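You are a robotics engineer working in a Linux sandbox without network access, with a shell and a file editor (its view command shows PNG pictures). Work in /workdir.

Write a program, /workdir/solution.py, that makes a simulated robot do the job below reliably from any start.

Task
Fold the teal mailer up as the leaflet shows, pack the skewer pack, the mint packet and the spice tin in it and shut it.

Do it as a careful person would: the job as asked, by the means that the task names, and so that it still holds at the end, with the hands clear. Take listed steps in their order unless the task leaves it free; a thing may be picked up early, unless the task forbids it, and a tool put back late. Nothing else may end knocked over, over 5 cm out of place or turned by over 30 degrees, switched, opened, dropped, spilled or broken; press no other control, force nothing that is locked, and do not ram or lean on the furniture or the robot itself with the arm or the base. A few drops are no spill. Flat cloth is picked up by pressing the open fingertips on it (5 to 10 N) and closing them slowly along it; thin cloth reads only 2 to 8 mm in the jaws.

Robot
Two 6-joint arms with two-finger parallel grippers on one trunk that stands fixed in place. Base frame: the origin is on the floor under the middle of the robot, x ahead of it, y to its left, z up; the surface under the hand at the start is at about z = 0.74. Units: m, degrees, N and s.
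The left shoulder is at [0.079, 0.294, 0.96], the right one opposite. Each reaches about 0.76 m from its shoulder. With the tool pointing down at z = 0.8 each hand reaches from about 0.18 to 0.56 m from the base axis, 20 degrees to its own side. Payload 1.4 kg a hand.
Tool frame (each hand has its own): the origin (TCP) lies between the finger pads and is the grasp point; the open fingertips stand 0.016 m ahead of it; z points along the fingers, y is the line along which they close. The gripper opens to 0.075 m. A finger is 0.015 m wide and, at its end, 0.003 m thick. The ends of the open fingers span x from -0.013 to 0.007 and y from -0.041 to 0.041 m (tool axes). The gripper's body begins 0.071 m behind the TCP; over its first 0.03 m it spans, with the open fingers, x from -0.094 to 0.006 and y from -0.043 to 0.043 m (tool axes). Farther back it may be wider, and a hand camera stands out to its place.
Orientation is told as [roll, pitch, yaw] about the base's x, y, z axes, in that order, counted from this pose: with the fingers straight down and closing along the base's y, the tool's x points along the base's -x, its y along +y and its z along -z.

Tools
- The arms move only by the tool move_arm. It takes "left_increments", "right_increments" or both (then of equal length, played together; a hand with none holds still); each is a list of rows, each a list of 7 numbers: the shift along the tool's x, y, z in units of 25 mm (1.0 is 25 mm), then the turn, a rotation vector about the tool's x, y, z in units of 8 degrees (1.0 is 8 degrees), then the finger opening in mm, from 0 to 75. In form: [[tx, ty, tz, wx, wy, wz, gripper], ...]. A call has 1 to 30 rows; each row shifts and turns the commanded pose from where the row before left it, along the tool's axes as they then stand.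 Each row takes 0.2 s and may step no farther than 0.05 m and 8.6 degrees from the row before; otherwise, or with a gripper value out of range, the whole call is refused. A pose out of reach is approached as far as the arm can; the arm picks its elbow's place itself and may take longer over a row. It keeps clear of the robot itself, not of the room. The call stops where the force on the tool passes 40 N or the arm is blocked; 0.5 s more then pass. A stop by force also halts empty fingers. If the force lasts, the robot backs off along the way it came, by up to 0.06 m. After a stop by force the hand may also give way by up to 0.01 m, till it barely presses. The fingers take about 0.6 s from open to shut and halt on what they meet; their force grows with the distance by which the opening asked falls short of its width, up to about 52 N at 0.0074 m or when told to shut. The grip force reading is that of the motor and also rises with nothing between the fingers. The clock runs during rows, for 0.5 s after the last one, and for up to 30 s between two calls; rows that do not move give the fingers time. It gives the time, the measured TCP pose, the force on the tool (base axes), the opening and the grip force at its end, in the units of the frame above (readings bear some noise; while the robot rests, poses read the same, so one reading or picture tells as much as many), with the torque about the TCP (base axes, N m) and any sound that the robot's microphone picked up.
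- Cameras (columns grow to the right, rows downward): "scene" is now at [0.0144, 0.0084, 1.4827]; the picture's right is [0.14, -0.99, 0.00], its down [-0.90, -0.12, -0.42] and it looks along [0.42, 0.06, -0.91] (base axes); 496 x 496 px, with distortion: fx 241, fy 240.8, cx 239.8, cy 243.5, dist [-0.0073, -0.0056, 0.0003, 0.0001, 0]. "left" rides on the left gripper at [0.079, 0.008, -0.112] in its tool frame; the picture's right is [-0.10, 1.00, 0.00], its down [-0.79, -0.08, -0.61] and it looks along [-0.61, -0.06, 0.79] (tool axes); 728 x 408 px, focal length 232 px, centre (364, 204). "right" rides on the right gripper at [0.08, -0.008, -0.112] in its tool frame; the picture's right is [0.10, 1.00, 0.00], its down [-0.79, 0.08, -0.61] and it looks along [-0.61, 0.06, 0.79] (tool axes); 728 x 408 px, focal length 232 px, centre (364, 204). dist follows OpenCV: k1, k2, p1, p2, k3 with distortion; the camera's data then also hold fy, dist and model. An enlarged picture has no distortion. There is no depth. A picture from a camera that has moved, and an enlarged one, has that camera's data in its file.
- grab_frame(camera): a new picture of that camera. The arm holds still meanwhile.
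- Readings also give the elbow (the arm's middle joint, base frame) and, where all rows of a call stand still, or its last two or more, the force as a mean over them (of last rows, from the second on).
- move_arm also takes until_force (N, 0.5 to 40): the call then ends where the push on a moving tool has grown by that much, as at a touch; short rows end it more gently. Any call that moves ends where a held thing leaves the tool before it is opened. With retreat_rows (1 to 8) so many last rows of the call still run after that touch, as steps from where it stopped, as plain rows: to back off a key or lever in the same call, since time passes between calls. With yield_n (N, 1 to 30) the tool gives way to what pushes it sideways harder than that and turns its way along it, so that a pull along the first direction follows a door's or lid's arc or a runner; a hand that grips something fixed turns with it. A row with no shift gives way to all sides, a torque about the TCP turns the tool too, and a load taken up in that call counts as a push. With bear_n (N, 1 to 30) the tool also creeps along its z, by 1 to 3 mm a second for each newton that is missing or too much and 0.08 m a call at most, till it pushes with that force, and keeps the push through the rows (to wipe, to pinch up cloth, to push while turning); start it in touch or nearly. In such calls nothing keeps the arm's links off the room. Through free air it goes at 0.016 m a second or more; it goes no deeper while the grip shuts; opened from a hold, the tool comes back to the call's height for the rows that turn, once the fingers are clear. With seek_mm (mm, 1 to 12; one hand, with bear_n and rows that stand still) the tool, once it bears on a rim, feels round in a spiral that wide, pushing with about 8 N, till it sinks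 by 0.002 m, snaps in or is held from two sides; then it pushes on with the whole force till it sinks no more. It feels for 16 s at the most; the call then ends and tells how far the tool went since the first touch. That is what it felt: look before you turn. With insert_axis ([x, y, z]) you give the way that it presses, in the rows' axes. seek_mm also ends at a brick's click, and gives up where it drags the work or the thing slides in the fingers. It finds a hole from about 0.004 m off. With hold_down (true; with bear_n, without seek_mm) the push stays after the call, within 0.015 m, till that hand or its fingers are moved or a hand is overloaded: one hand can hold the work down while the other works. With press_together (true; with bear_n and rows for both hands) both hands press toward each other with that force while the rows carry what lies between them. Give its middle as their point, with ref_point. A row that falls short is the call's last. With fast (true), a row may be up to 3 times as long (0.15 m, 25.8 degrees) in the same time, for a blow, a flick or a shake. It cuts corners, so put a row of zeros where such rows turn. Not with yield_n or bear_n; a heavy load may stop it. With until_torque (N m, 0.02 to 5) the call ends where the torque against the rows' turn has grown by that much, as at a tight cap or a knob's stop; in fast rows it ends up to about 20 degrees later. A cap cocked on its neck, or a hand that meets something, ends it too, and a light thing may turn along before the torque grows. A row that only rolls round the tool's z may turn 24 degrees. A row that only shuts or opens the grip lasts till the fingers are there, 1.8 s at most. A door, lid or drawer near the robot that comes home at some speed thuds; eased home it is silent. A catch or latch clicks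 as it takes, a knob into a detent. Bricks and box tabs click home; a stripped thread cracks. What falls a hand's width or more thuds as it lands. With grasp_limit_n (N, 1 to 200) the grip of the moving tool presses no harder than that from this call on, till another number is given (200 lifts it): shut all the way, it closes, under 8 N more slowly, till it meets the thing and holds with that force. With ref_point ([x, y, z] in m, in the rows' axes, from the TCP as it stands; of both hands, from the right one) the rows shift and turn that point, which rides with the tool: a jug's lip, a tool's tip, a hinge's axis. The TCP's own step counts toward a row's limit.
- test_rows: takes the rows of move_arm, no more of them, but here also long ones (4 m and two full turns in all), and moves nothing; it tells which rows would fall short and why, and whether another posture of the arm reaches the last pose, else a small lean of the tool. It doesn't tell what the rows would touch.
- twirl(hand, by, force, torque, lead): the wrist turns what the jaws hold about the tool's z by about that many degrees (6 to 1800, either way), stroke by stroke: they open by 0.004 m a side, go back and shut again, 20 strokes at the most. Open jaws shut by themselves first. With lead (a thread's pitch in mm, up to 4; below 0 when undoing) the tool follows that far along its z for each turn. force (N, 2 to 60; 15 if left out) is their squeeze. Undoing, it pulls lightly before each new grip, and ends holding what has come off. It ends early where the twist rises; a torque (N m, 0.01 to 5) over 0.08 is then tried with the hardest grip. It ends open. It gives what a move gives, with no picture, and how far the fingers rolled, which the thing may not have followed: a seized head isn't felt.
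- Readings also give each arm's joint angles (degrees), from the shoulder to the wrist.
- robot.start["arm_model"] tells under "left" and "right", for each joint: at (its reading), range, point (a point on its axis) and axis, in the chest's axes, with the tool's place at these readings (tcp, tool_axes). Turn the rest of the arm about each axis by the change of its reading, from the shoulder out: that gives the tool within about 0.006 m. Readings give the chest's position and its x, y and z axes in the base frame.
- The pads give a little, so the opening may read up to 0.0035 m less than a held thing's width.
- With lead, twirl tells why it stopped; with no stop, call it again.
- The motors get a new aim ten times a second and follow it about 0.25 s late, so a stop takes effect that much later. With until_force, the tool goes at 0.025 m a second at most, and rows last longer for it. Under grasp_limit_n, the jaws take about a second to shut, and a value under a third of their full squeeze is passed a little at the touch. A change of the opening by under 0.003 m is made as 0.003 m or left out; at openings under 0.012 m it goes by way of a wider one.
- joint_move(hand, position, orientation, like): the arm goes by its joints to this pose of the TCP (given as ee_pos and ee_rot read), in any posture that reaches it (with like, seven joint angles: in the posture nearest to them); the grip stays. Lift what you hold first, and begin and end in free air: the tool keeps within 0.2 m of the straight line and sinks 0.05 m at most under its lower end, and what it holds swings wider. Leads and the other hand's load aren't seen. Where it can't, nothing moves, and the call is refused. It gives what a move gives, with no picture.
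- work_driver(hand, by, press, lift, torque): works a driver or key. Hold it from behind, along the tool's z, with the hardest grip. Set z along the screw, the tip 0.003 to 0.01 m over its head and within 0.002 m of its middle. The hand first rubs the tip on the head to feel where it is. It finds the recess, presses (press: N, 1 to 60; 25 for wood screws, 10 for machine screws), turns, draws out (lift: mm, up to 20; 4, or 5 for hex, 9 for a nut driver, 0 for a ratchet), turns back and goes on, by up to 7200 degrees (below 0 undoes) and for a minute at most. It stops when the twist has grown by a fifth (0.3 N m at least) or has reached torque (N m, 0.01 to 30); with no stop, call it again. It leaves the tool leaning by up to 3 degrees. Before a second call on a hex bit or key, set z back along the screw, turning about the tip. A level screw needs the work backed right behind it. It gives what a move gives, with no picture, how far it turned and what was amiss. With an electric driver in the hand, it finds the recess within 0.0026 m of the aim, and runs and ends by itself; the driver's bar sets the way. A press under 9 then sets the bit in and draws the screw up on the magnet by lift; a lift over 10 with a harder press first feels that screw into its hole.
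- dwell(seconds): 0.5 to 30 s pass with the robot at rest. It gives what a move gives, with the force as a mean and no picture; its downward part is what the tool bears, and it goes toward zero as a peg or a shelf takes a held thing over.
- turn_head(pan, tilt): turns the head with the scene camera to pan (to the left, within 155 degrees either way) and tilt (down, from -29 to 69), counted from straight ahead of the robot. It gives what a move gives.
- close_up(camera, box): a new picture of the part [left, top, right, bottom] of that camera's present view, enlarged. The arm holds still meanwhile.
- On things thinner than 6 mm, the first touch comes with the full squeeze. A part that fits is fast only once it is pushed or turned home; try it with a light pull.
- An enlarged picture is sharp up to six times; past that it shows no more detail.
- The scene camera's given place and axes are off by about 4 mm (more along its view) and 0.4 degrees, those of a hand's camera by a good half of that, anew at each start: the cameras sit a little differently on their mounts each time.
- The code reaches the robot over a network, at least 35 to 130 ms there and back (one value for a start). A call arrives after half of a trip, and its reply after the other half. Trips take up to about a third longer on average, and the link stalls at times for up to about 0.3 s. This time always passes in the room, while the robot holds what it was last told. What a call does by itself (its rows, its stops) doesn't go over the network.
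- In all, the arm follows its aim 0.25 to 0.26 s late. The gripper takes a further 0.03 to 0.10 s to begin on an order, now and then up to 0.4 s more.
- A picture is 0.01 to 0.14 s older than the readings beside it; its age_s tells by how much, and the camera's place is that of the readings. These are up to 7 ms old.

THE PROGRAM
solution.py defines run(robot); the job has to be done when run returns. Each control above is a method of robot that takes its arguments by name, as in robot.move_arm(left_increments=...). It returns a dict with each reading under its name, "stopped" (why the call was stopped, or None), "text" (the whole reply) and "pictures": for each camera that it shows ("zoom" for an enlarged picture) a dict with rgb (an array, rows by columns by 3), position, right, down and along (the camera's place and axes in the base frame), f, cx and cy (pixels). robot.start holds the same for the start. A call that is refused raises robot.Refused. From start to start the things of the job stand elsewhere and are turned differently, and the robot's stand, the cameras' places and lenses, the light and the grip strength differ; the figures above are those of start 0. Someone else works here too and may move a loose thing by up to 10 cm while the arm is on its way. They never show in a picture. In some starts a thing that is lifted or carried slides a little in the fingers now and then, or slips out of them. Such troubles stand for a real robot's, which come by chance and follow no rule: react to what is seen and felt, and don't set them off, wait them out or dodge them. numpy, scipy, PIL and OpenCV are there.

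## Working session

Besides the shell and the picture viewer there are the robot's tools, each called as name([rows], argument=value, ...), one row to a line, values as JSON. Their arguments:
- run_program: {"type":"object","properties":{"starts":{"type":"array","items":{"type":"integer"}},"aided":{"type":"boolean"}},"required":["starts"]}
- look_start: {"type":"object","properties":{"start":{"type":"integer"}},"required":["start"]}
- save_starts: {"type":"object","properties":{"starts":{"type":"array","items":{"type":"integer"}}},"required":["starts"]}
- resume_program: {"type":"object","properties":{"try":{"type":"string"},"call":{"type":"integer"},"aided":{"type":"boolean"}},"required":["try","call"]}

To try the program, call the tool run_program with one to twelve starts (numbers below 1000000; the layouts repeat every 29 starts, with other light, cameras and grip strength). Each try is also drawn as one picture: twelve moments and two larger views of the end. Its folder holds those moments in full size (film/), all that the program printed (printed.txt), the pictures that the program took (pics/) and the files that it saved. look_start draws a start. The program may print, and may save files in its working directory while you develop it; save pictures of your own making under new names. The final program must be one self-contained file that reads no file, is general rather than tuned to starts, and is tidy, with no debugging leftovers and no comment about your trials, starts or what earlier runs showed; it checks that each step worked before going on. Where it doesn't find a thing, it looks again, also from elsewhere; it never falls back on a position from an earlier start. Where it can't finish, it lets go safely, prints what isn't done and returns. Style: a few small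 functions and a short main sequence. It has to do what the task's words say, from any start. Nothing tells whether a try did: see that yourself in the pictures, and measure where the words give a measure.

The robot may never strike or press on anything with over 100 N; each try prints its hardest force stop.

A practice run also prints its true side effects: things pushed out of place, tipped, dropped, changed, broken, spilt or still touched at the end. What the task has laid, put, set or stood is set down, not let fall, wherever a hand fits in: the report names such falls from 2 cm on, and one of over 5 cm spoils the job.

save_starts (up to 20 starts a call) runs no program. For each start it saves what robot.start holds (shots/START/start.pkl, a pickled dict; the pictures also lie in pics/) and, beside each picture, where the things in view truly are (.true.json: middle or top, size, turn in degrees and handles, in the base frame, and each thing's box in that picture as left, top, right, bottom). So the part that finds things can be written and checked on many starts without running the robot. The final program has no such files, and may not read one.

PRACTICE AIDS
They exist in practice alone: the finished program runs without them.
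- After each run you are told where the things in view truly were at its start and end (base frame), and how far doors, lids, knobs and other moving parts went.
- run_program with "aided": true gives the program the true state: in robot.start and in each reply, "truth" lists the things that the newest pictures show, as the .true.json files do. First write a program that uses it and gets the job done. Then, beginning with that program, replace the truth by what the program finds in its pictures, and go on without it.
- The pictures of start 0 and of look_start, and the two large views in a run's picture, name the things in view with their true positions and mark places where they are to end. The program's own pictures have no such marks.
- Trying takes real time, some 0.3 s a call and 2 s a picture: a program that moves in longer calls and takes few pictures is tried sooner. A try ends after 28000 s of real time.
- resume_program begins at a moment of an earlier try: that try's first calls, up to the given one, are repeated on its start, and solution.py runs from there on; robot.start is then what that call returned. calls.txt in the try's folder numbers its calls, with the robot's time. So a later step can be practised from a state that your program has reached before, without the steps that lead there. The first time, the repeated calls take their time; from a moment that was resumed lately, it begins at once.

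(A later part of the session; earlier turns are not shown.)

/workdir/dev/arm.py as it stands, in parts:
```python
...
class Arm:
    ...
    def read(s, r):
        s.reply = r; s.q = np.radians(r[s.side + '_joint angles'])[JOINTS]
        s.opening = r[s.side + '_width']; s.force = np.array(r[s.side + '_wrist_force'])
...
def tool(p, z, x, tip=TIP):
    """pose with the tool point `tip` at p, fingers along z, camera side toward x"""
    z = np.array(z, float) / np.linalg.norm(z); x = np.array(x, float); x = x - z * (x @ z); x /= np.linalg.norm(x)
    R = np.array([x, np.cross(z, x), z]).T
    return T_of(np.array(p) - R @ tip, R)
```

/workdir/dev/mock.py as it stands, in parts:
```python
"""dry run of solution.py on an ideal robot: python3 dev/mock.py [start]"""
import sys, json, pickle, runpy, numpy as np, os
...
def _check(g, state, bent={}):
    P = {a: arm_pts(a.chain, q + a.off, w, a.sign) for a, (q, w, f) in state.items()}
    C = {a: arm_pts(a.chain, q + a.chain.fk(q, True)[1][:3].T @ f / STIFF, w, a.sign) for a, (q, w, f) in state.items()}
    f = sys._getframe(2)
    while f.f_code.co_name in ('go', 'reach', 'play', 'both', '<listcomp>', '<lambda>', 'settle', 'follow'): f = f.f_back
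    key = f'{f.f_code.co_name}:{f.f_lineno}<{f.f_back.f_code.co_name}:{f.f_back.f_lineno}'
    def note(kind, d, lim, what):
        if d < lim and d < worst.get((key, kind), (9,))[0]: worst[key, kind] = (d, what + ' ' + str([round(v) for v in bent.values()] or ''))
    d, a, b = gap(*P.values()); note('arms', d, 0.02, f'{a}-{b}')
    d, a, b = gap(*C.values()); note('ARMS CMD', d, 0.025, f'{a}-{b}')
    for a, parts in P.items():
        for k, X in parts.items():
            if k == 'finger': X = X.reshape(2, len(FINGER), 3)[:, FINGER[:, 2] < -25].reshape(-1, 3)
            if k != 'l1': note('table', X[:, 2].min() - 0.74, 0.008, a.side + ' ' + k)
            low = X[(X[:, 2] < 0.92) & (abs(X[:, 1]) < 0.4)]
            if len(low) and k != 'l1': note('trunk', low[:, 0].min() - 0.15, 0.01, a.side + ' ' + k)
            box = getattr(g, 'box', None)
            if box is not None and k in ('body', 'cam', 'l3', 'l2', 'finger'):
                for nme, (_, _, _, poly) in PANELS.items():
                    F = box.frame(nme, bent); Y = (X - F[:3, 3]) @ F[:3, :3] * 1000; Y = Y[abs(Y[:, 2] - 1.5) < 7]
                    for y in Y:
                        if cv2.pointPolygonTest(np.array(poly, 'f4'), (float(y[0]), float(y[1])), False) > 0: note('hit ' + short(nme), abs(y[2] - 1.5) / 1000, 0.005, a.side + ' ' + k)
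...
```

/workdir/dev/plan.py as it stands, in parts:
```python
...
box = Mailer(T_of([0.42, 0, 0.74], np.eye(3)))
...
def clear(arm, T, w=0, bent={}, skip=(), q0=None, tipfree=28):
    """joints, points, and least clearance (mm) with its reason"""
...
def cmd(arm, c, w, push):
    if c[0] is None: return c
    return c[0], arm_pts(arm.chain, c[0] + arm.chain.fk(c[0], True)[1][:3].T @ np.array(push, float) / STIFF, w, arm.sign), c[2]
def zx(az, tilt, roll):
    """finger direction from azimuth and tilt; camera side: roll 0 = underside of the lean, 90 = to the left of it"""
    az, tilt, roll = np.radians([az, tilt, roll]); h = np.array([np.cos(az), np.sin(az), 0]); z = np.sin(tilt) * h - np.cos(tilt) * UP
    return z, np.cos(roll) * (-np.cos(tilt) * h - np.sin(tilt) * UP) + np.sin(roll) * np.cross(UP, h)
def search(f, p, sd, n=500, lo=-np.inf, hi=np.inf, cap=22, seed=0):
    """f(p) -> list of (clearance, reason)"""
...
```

run_program(starts=[0], aided=true)

```text
start 0: the program ran to its end; ended at 63 s after 49 calls; force stops 0; side effects: none; picture: runs/030_start0/film.png
truly, at the start (base frame, m): teal mailer middle [0.424, 0.016, 0.741], turned -90.0 degrees; skewer pack middle [0.3, -0.295, 0.748], turned -112.0 degrees; teal mailer inside top [0.428, 0.016, 0.743], turned -90.0 degrees; mint packet middle [0.284, 0.262, 0.748], turned -157.0 degrees; spice tin middle [0.228, 0.411, 0.748], turned -64.0 degrees; teal mailer left front ear middle [0.329, 0.144, 0.741], turned to -0.0 degrees (shut 90.0, open 0.0); teal mailer front wall middle [0.327, 0.017, 0.741], turned to 0.0 degrees (shut 90.0, open 0.0); teal mailer right front ear middle [0.327, -0.111, 0.741], turned to -0.0 degrees (shut 90.0, open 0.0); teal mailer left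 wall top middle [0.425, 0.194, 0.741], turned to 0.0 degrees (shut 90.0, open 0.0); teal mailer left inner wall middle [0.425, 0.232, 0.741], turned to 0.0 degrees (shut 90.0, open 0.0); teal mailer left outer wall middle [0.425, 0.155, 0.741], turned to 0.0 degrees (shut 90.0, open 0.0); teal mailer right outer wall middle [0.423, -0.123, 0.741], turned to 0.0 degrees (shut 90.0, open 0.0); teal mailer right wall top middle [0.423, -0.162, 0.741], turned to 0.0 degrees (shut 90.0, open 0.0); teal mailer left back ear middle [0.52, 0.143, 0.741], turned to 0.0 degrees (shut 90.0, open 0.0); teal mailer right inner wall middle [0.422, -0.2, 0.741], turned to 0.0 degrees (shut 90.0, open 0.0); teal mailer right back ear middle [0.519, -0.112, 0.741], turned to 0.0 degrees (shut 90.0, open 0.0)
truly, at the end (base frame, m): teal mailer middle [0.429, 0.015, 0.742], turned -91.0 degrees; skewer pack middle [0.3, -0.295, 0.748], turned -112.0 degrees; teal mailer inside top [0.433, 0.015, 0.743], turned -91.0 degrees; mint packet middle [0.284, 0.262, 0.748], turned -157.0 degrees; spice tin middle [0.228, 0.411, 0.748], turned -64.0 degrees; teal mailer left outer wall middle [0.431, 0.154, 0.742], turned to 0.0 degrees (shut 90.0, open 0.0); teal mailer front wall middle [0.332, 0.017, 0.742], turned to 0.0 degrees (shut 90.0, open 0.0); teal mailer back wall middle [0.526, 0.013, 0.742], turned to -0.0 degrees (shut 90.0, open 0.0); teal mailer right front ear middle [0.331, -0.111, 0.742], turned to 0.0 degrees (shut 90.0, open 0.0); teal mailer left front ear middle [0.335, 0.144, 0.742], turned to 0.0 degrees (shut 90.0, open 0.0); teal mailer left wall top middle [0.432, 0.193, 0.742], turned to 0.0 degrees (shut 90.0, open 0.0); teal mailer left back ear middle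 [0.527, 0.141, 0.742], turned to 0.1 degrees (shut 90.0, open 0.0); teal mailer right inner wall middle [0.425, -0.201, 0.742], turned to 0.0 degrees (shut 90.0, open 0.0); teal mailer right wall top middle [0.425, -0.163, 0.742], turned to 0.0 degrees (shut 90.0, open 0.0); teal mailer left inner wall middle [0.433, 0.231, 0.742], turned to 0.0 degrees (shut 90.0, open 0.0); teal mailer right outer wall middle [0.426, -0.124, 0.742], turned to 0.0 degrees (shut 90.0, open 0.0)
truly, parts that move: teal mailer left front ear turns from 90 (shut) to 0 (open) degrees: -0 at the start, -0 to -0 on the way, 0 at the end; teal mailer front wall turns from 90 (shut) to 0 (open) degrees: 0 at the start, 0 to 0 on the way, 0 at the end; teal mailer right front ear turns from 90 (shut) to 0 (open) degrees: -0 at the start, -0 to -0 on the way, 0 at the end; teal mailer left wall top turns from 90 (shut) to 0 (open) degrees: 0 at the start, 0 to 0 on the way, 0 at the end; teal mailer left inner wall turns from 90 (shut) to 0 (open) degrees: 0 at the start, 0 to 0 on the way, 0 at the end; teal mailer left outer wall turns from 90 (shut) to 0 (open) degrees: 0 at the start, 0 to 0 on the way, 0 at the end; teal mailer right outer wall turns from 90 (shut) to 0 (open) degrees: 0 at the start, 0 to 0 on the way, 0 at the end; teal mailer right wall top turns from 90 (shut) to 0 (open) degrees: 0 at the start, 0 to 0 on the way, 0 at the end
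```

```bash
cd /workdir; cat $(ls -d runs/* | tail -1)/log.txt
```

```text
[14] hold: [0.424, 0.016, 0.741] -90.0 t0  | tip [21.5 61.6  8.6] err [ -6.4   4.  -10. ] F [-1.5 -0.4  8. ] w 0.0 
14 True True [72.7 12.6] [-0.3  4.   2.3  6.   2.7  0.3] [-1.6 -0.7 12.3] [22.8 62.4  8.3]
18 True True [95.8 17.3] [-0.3  4.9  3.   8.8  3.8  0.4] [-1.6 -0.1 15.1] [24.1 62.3  7.2]
22 True True [117.4  21.7] [-0.2  5.9  3.4 11.6  4.9  0.6] [-0.8 -1.  18.1] [23.4 63.7  5. ]
STOP stopped in row 1 (left hand): the arm was blocked (hand on something o []
26 False False [0. 0.] [0. 0. 0. 0. 0. 0.] [ 1.6 -1.8 -0.4] [30.2 58.3  9.2]
stopped in row 1 (left hand): the arm was blocked (hand on something outside); the commanded pose is now the measured one
[25] up: [0.424, 0.016, 0.741] -90.0 t0  | tip [ 35.4  56.1 114.3] err [ 5.1 -2.2  5.2] F [-0.9  0.2 -2.1] w 0.0 
STOP  ["row 2 (row 2: the arm would meet the robot's body; short by 0.022 m and 4.0 degrees)"]
[37] hold: [0.424, 0.016, 0.741] -90.0 t0  | tip [-44.4   8.3  11.6] err [0. 0. 0.] F [-0.5  4.7  9.6] w 0.0 
STOP  ["row 1 (row 1: the arm would meet the robot's body; short by 0.04 m and 8.0 degrees)"]
14 False False [0. 0.] [0. 0. 0. 0. 0. 0.] [-0.9  4.1  8.9] [-44.3   8.1  11.8]
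None
[39] up: [0.424, 0.016, 0.742] -90.0 t0  | tip [-45.    3.2  90.6] err [ -0.8  -4.9 -21.3] F [-0.2  0.7 -2.2] w 0.0 
STOP stopped in row 2 (left hand): the arm was blocked (hand on something o []
[52] hold: [0.429, 0.015, 0.742] -91.0 t0  | tip [226.1  18.1  13.8] err [0. 0. 0.] F [ 3.4 -0.7 -0.3] w 0.0 
STOP stopped in row 3 (left hand): the arm was blocked (hand on something o []
14 False False [0. 0.] [0. 0. 0. 0. 0. 0.] [ 2.9 -0.8  0.8] [226.5  19.2  13.7]
stopped in row 3 (left hand): the arm was blocked (hand on something outside); the commanded pose is now the measured one
[56] up: [0.429, 0.015, 0.742] -91.0 t0  | tip [225.   18.8 118.1] err [-1.5 -0.4  4.4] F [-1.1 -0.3 -3.6] w 0.0 
time_s: 56.9
left_ee_pos: [0.6383, 0.0508, 0.8513]
left_ee_rot: [-40.9, -28.6, 24.6]
left_wrist_force: [3.0, -0.6, 0.8]
left_wrist_torque: [0.04, 0.13, -0.02]
left_width: 0.0
left_gripper_force: 37.0
left_joint angles: [17.2, 56.9, 0.0, 63.1, 13.2, 75.8, 37.2]
left_elbow: [0.29, 0.2279, 1.104]
right
[63] after: [0.429, 0.015, 0.742] -91.0 t0  | tip [  3.7  46.7 100.9] err [ 3.7 -3.3  0.9] F [-9.8  6.3 -0.4] w 0.0 
[[ 0.3  1.4  0.6  1.7  0.7  2.2]
 [-0.6 -2.4 -1.8 -0.4 -0.9 -0.9]] [ 0.4  1.1 -1.  -0.3 -0.7  0.9]
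```

```bash
cd /workdir
python3 - <<'EOF'
s=open('dev/plan.py').read()
s=s.replace("def zx(az","""def trunk(c):
    if c[1] is None: return (-100, 'reach')
    X = np.vstack([v for k, v in c[1].items() if k != 'l1']); return (np.maximum(X[:, 0] - 0.15, X[:, 2] - 0.92).min() * 1000 - 8, 'cmd trunk')
def zx(az""")
open('dev/plan.py','w').write(s)
s=open('dev/mock.py').read()
s=s.replace("    for a, parts in P.items():","""    for a, parts in C.items():
        X = np.vstack([v for k, v in parts.items() if k != 'l1']); note('TRUNK CMD', np.maximum(X[:, 0] - 0.15, X[:, 2] - 0.92).min(), 0.015, a.side)
    for a, parts in P.items():""")
s=s.replace("""            low = X[(X[:, 2] < 0.92) & (abs(X[:, 1]) < 0.4)]
            if len(low) and k != 'l1': note('trunk', low[:, 0].min() - 0.15, 0.01, a.side + ' ' + k)
""","")
open('dev/mock.py','w').write(s)
EOF
cat > /tmp/p1.py <<'EOF'
exec(open('/workdir/dev/plan.py').read())
def f(p):
    u, v, az, tilt, roll = p[:5]; o = []
    for a in (130, 145):
        H = clear(R, box.tool((u, v, 3), *zx(az, tilt, roll)), 0, {'back': a}); o += [H[2]]
    return o + [trunk(cmd(R, H, 0, [0, 0, -14]))]
for roll in (0, -90, 90):
  for az in (40, 70):
    search(f, [-45, -75, az, 48, roll], [8, 20, 15, 10, 40], 200, [-50, -88, -180, 0, -180], [0, 90, 180, 57, 180])
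EOF
time python3 /tmp/p1.py
```

```text
[-42.0, -85.0, 42.0, 50.0, 4.0] [(-4, 'lid body'), (-4, 'rW body'), (30, 'cmd trunk')]
[-45.0, -88.0, 57.0, 47.0, -57.0] [(-4, 'tuck body'), (17, 'tuck l3'), (37, 'cmd trunk')]
[-45.0, -88.0, 50.0, 49.0, -49.0] [(-4, 'rW body'), (11, 'tuck l3'), (27, 'cmd trunk')]
[-50.0, -88.0, 73.0, 45.0, -81.0] [(-4, 'rW body'), (16, 'rW body'), (48, 'cmd trunk')]
[-34.0, -84.0, 41.0, 49.0, 96.0] [(-4, 'rW body'), (5, 'rW body'), (48, 'cmd trunk')]
[-46.0, -81.0, 64.0, 52.0, 98.0] [(-3, 'rW body'), (-1, 'rW body'), (57, 'cmd trunk')]
real	0m13.956s
user	0m14.035s
sys	0m0.047s
```

```bash
cd /workdir; ls -la . dev runs | head -120; cat b.sh v.sh
```

```text
.:
total 76
drwxr-xr-x  8 agent agent  4096 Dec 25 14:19 .
drwxr-xr-x 22 root  root   4096 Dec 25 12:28 ..
drwxr-xr-x  2 agent agent  4096 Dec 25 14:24 __pycache__
-rwxr-xr-x  1 agent agent   209 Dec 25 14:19 b.sh
drwxr-xr-x  2 agent agent  4096 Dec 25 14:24 dev
-rw-r--r--  1 agent agent   578 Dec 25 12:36 mont.py
drwxr-xr-x  2 agent agent  4096 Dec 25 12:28 pics
drwxr-xr-x 33 agent agent  4096 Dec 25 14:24 runs
drwxr-xr-x 31 agent agent  4096 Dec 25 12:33 shots
-rw-r--r--  1 agent agent 22312 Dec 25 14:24 solution.py
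drwxr-xr-x  3 agent agent  4096 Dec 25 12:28 start0
-rwxr-xr-x  1 agent agent   203 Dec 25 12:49 v.sh

dev:
total 164
drwxr-xr-x 2 agent agent 4096 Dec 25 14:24 .
drwxr-xr-x 8 agent agent 4096 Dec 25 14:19 ..
-rw-r--r-- 1 agent agent  972 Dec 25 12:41 an1.py
-rw-r--r-- 1 agent agent  593 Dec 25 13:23 an10.py
-rw-r--r-- 1 agent agent  462 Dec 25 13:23 an11.py
-rw-r--r-- 1 agent agent  660 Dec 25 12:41 an2.py
-rw-r--r-- 1 agent agent  665 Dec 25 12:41 an3.py
-rw-r--r-- 1 agent agent 2369 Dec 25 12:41 an4.py
-rw-r--r-- 1 agent agent 1502 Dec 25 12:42 an5.py
-rw-r--r-- 1 agent agent 1123 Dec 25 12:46 an6.py
-rw-r--r-- 1 agent agent  702 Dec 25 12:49 an7.py
-rw-r--r-- 1 agent agent  487 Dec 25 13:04 an8.py
-rw-r--r-- 1 agent agent 1103 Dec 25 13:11 an9.py
-rw-r--r-- 1 agent agent 5645 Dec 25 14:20 arm.py
-rw-r--r-- 1 agent agent 2285 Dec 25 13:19 box.py
-rw-r--r-- 1 agent agent 1363 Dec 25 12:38 e1.py
-rw-r--r-- 1 agent agent 2176 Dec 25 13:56 e10.py
-rw-r--r-- 1 agent agent 2358 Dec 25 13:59 e11.py
-rw-r--r-- 1 agent agent 1294 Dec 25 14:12 e12.py
-rw-r--r-- 1 agent agent 1065 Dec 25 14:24 e13.py
-rw-r--r-- 1 agent agent  805 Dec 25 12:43 e2.py
-rw-r--r-- 1 agent agent 1380 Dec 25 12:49 e3.py
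-rw-r--r-- 1 agent agent 1905 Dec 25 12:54 e4.py
-rw-r--r-- 1 agent agent 1725 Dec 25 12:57 e5.py
-rw-r--r-- 1 agent agent 1268 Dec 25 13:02 e6.py
-rw-r--r-- 1 agent agent  833 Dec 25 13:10 e7.py
-rw-r--r-- 1 agent agent 1369 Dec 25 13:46 e8.py
-rw-r--r-- 1 agent agent 1166 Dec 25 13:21 e9.py
-rw-r--r-- 1 agent agent 5583 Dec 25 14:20 fold.py
-rw-r--r-- 1 agent agent 2525 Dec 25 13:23 geo.py
-rw-r--r-- 1 agent agent 3254 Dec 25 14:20 kin.py
-rw-r--r-- 1 agent agent 2957 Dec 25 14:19 lab.py
-rw-r--r-- 1 agent agent   88 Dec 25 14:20 m1.py
-rw-r--r-- 1 agent agent 5483 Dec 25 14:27 mock.py
-rw-r--r-- 1 agent agent 4232 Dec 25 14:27 plan.py
-rw-r--r-- 1 agent agent 1433 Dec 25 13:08 top.py
-rw-r--r-- 1 agent agent 1523 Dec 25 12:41 vis.py

runs:
total 132
drwxr-xr-x 33 agent agent 4096 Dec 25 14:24 .
drwxr-xr-x  8 agent agent 4096 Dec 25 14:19 ..
drwxr-xr-x  4 agent agent 4096 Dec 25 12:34 003_start0
drwxr-xr-x  4 agent agent 4096 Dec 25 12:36 004_start0
drwxr-xr-x  4 agent agent 4096 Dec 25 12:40 005_start0
drwxr-xr-x  4 agent agent 4096 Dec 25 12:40 005_start5
drwxr-xr-x  4 agent agent 4096 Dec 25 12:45 006_start3
drwxr-xr-x  4 agent agent 4096 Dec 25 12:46 006_start4
drwxr-xr-x  4 agent agent 4096 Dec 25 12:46 006_start6
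drwxr-xr-x  4 agent agent 4096 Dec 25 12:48 007_start0
drwxr-xr-x  4 agent agent 4096 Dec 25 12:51 008_start0
drwxr-xr-x  4 agent agent 4096 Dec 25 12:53 009_start0
drwxr-xr-x  4 agent agent 4096 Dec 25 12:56 010_start0
drwxr-xr-x  4 agent agent 4096 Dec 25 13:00 011_start0
drwxr-xr-x  4 agent agent 4096 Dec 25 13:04 012_start0
drwxr-xr-x  4 agent agent 4096 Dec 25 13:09 013_start0
drwxr-xr-x  4 agent agent 4096 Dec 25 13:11 014_start0
drwxr-xr-x  4 agent agent 4096 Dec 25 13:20 015_start0
drwxr-xr-x  4 agent agent 4096 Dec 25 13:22 016_start0
drwxr-xr-x  4 agent agent 4096 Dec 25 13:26 017_start0
drwxr-xr-x  4 agent agent 4096 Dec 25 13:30 018_start0
drwxr-xr-x  4 agent agent 4096 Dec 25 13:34 019_start0
drwxr-xr-x  4 agent agent 4096 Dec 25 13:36 020_start0
drwxr-xr-x  3 agent agent 4096 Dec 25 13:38 021_start0
drwxr-xr-x  4 agent agent 4096 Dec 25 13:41 022_start0
drwxr-xr-x  4 agent agent 4096 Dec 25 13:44 023_start0
drwxr-xr-x  4 agent agent 4096 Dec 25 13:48 024_start0
drwxr-xr-x  4 agent agent 4096 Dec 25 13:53 025_start0
drwxr-xr-x  4 agent agent 4096 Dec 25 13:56 026_start0
drwxr-xr-x  4 agent agent 4096 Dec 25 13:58 027_start0
drwxr-xr-x  4 agent agent 4096 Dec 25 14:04 028_start0
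drwxr-xr-x  4 agent agent 4096 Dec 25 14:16 029_start0
drwxr-xr-x  4 agent agent 4096 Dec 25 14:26 030_start0
#!/bin/bash
cd /workdir; cat dev/kin.py dev/arm.py dev/vis.py dev/box.py dev/lab.py dev/fold.py "$@" > solution.py; python3 -m py_compile solution.py && python3 dev/mock.py 2>&1 | tail -${T:-25} | cut -c1-220
#!/bin/bash
# v.sh [cols size] : show log + montage of last run
cd /workdir; d=$(ls -d runs/* | tail -1); echo $d; cat $d/log.txt; python3 mont.py ${1:-3} ${2:-600} $(ls $d/pics/*.png | grep -v '/000_')
```

```bash
cd /workdir; cat dev/kin.py dev/arm.py
```

```text
import numpy as np, pickle, time
from scipy.spatial.transform import Rotation as Rot
DOWN = np.diag([-1.0, 1.0, -1.0])
JOINTS = [0, 1, 3, 4, 5, 6]
TIP = np.array([0.0, 0.0, 0.016])
def rv(v): return Rot.from_rotvec(v).as_matrix()
def logR(R): return Rot.from_matrix(R).as_rotvec()
def T_of(p, R):
    T = np.eye(4); T[:3, :3] = R; T[:3, 3] = p; return T
def rpy(a): return Rot.from_euler('xyz', a, degrees=True).as_matrix() @ DOWN
def to_rpy(R): return Rot.from_matrix(R @ DOWN).as_euler('xyz', degrees=True)
def read_pose(r, h): return T_of(r[h+'_ee_pos'], rpy(r[h+'_ee_rot']))
def skew(a): return np.array([[0,-a[2],a[1]],[a[2],0,-a[0]],[-a[1],a[0],0]])
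class Chain:
    def __init__(s, start, h):
        m = start['arm_model'][h]; c = np.array(start['chest position'])
        s.at = np.radians(m['at'])[JOINTS]
        s.range = np.radians(m['range'])[JOINTS]
        s.point = np.array(m['point'])[JOINTS] + c
        s.axis = np.array(m['axis'])[JOINTS]; s.axis /= np.linalg.norm(s.axis, axis=1)[:, None]
        s.K = [skew(a) for a in s.axis]
        s.tool = T_of(np.array(m['tcp']) + c, Rot.from_matrix(np.array(m['tool_axes']).T).as_matrix())
    def fk(s, q, jac=False, pts=False):
        R = np.eye(3); t = np.zeros(3); A = []; P = []
        for i in range(6):
            A.append(R @ s.axis[i]); P.append(R @ s.point[i] + t)
            d = q[i] - s.at[i]; K = s.K[i]
            Ri = np.eye(3) + np.sin(d) * K + (1 - np.cos(d)) * K @ K
            t = t + R @ (s.point[i] - Ri @ s.point[i]); R = R @ Ri
        T = T_of(t, R) @ s.tool
        if pts: return T, np.array(P)
        if not jac: return T
        A = np.array(A)
        return T, np.vstack([np.cross(A, T[:3, 3] - np.array(P)).T, A.T])
    def ik(s, T, q, low=None, high=None):
        """joints that put the fingertips where T has them, and turn the hand as near to T as they can"""
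        low = s.range[:, 0] if low is None else low; high = s.range[:, 1] if high is None else high
        q = np.clip(q, low, high); weight = np.array([1, 1, 1, .01, .01, .01])
        for _ in range(60):
            F, J = s.fk(q, True); lever = F[:3, :3] @ TIP
            J[:3] -= skew(lever) @ J[3:]; J *= weight[:, None]
            e = np.r_[T[:3, 3] + T[:3, :3] @ TIP - F[:3, 3] - lever, logR(T[:3, :3] @ F[:3, :3].T)] * weight
            for _ in range(2):
                dq = np.linalg.solve(J.T @ J + 1e-7 * np.eye(6), J.T @ e)
                J[:, ((q <= low) & (dq < 0)) | ((q >= high) & (dq > 0))] = 0
            if np.abs(dq).max() < 1e-4: break
            q = np.clip(q + dq * min(1, 0.2 / np.abs(dq).max()), low, high)
        return q, np.linalg.norm(e[:3]), np.degrees(np.linalg.norm(e[3:]) * 100)
def lerp(A, B, t):
    return T_of(A[:3, 3] + t * (B[:3, 3] - A[:3, 3]), A[:3, :3] @ rv(t * logR(A[:3, :3].T @ B[:3, :3])))
def dist(A, B): return np.linalg.norm(A[:3, 3] - B[:3, 3]), np.degrees(np.linalg.norm(logR(A[:3, :3].T @ B[:3, :3])))
def row(A, B, w):
    return [*map(float, A[:3, :3].T @ (B[:3, 3] - A[:3, 3]) / 0.025), *map(float, np.degrees(logR(A[:3, :3].T @ B[:3, :3])) / 8), float(w)]
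def line(A, B, step=0.03, turn=7.0):
    d, a = dist(A, B); n = max(1, int(np.ceil(max(d / step, a / turn))))
    return [lerp(A, B, (i + 1) / n) for i in range(n)]
BAND = np.radians([[0.32, 1.0, 0.65, 1.2, 0.9, 0.9], [-0.52, -1.2, -1.15, -1.0, -1.1, -1.2]])
STIFF = np.array([80., 80, 80, 10, 10, 10])
MARGIN = np.radians([[3, 3, 3, 3, 3, 3], [-3, -3, -3, -3, -3, -3]])
class Unreachable(Exception): pass
class Arm:
    def __init__(s, start, side):
        s.side = side; s.sign = 1 if side == 'left' else -1
        s.chain = Chain(start, side); s.off = np.zeros(6); s.lean = np.zeros(6); s.band = BAND.copy()
        s.width = 1000 * start[side + '_width']; s.push = np.zeros(3)
        s.read(start); s.resync()
    def read(s, r):
        s.reply = r; s.q = np.radians(r[s.side + '_joint angles'])[JOINTS]
        s.opening = r[s.side + '_width']; s.force = np.array(r[s.side + '_wrist_force'])
    def resync(s):
        s.cmd = read_pose(s.reply, s.side); s.aim = s.q.copy(); s.sent = s.q.copy(); s.lean[:] = 0; s.push = np.zeros(3); s.extra = np.zeros(6)
    def pose(s): return s.chain.fk(s.q + s.off)
    def goal(s): return s.chain.fk(s.aim + s.off)
    def joints(s, T, q=None):
        low, high = s.chain.range.T + s.off + MARGIN
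        q, miss, turn = s.chain.ik(T, (s.aim if q is None else q) + s.off, low, high)
        q = q - s.off; s.turned = turn
        if miss > 1e-3 or turn > 25:
            raise Unreachable(f'{s.side} {T[:3,3].round(3).tolist()} {to_rpy(T[:3,:3]).round()} q {np.degrees(q).round()} e {miss:.4f} {turn:.0f}')
        return q
    def command(s, q, push):
        if (q != s.aim).any(): s.extra = s.extra * 0.5
        s.lean = np.clip(s.lean + (q - s.aim) / np.radians(0.05), -1, 1); s.aim = q; s.push = push
        J = s.chain.fk(q, True)[1]
        s.sent = q + np.where(s.lean > 0, s.band[0], -s.band[1]) * s.lean + J[:3].T @ push / STIFF + s.extra
        s.sent = np.clip(s.sent, *(s.chain.range.T + MARGIN / 4))
        return s.chain.fk(s.sent)
    def learn(s, before):
        moved = s.q - before
        for j in range(6):
            k = int(s.lean[j] < 0); lag = s.sent[j] - s.q[j]
            if abs(s.lean[j]) == 1 and (moved[j] * s.lean[j] > 0.002 or (s.aim[j] - s.q[j]) * s.lean[j] > 0.002):
                s.band[k, j] = np.clip(lag, BAND[k, j] - 0.025, BAND[k, j] + 0.025)
class Rig:
    def __init__(s, robot):
        s.robot = robot; s.left = Arm(robot.start, 'left'); s.right = Arm(robot.start, 'right'); s.arms = [s.left, s.right]; s.last = robot.start
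    def take(s, r):
        s.last = r
        for a in s.arms: a.read(r)
        return r
    def play(s, tracks, **kw):
        """tracks: {arm: [(joints, width, push), ...]}"""
        n = max(map(len, tracks.values())); rows = {a: [] for a in tracks}
        for i in range(n):
            nxt = {}
            for a, t in tracks.items():
                q, a.width, push = t[min(i, len(t) - 1)]
                nxt[a] = a.command(q, push)
            k = max(len(line(a.cmd, T, 0.048, 8.4)) for a, T in nxt.items())
            for a, T in nxt.items():
                Ts = [lerp(a.cmd, T, j / k) for j in range(k + 1)]
                rows[a] += [row(A, B, a.width) for A, B in zip(Ts, Ts[1:])]; a.cmd = T
        for i in range(0, len(next(iter(rows.values()))), 30):
            r = s.take(s.robot.move_arm(**{a.side + '_increments': x[i:i + 30] for a, x in rows.items()}, **kw))
            short = [k for k in r if 'reach' in k]
            if r['stopped'] or short:
                log('STOP', (r['stopped'] or '')[:70], [r[k] for k in short])
                for a in (s.arms if r["stopped"] else tracks): a.resync()
                return False
        return True
    def track(s, arm, poses, width=None, push=(0, 0, 0), step=0.025, turn=6.0):
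        out = []; A = arm.goal(); q = arm.aim; width = arm.width if width is None else width
        for B in poses:
            for T in line(A, B, step, turn):
                q = arm.joints(T, q); out.append((q, width, np.array(push, float)))
            A = B
        return out
    def go(s, arm, *poses, **kw): return s.play({arm: s.track(arm, poses, **kw)})
    def reach(s, arm, *poses, tol=0.0012, **kw):
        before = arm.q; ok = s.go(arm, *poses, **kw)
        for i in range(4):
            if not ok: break
            arm.learn(before); before = arm.q
            d, a = dist(arm.pose(), arm.goal())
            if d < tol and a < 0.8: break
            e = arm.aim - arm.q
            arm.lean = np.where(np.abs(e) > 0.0015, np.sign(e), arm.lean)
            ok = s.play({arm: [(arm.aim, arm.width, arm.push)]})
        return ok
    def settle(s, arm, rounds=3):
        """lean harder till the hand is at its aim"""
        for _ in range(rounds):
            if dist(arm.pose(), arm.goal())[0] < 0.0012: break
            arm.extra = arm.extra + 0.9 * (arm.aim - arm.q)
            if not s.play({arm: [(arm.aim, arm.width, arm.push)]}): break
    def touch(s, arm, tip=TIP, step=0.004):
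        """lower the hand till it stops following"""
        height = lambda T: (T[:3, :3] @ tip + T[:3, 3])[2]
        trail = [height(arm.pose())]
        for _ in range(8):
            s.go(arm, shifted(arm.goal(), [0, 0, -step]), step=0.002); trail.append(height(arm.pose()))
            if trail[-2] - trail[-1] < 0.3 * step and trail[-1] - height(arm.goal()) > 0.0045:
                arm.aim = arm.q.copy(); return True
        return False
def shifted(T, d): return T_of(T[:3, 3] + d, T[:3, :3])
def tool(p, z, x, tip=TIP):
    """pose with the tool point `tip` at p, fingers along z, camera side toward x"""
    z = np.array(z, float) / np.linalg.norm(z); x = np.array(x, float); x = x - z * (x @ z); x /= np.linalg.norm(x)
    R = np.array([x, np.cross(z, x), z]).T
    return T_of(np.array(p) - R @ tip, R)
```

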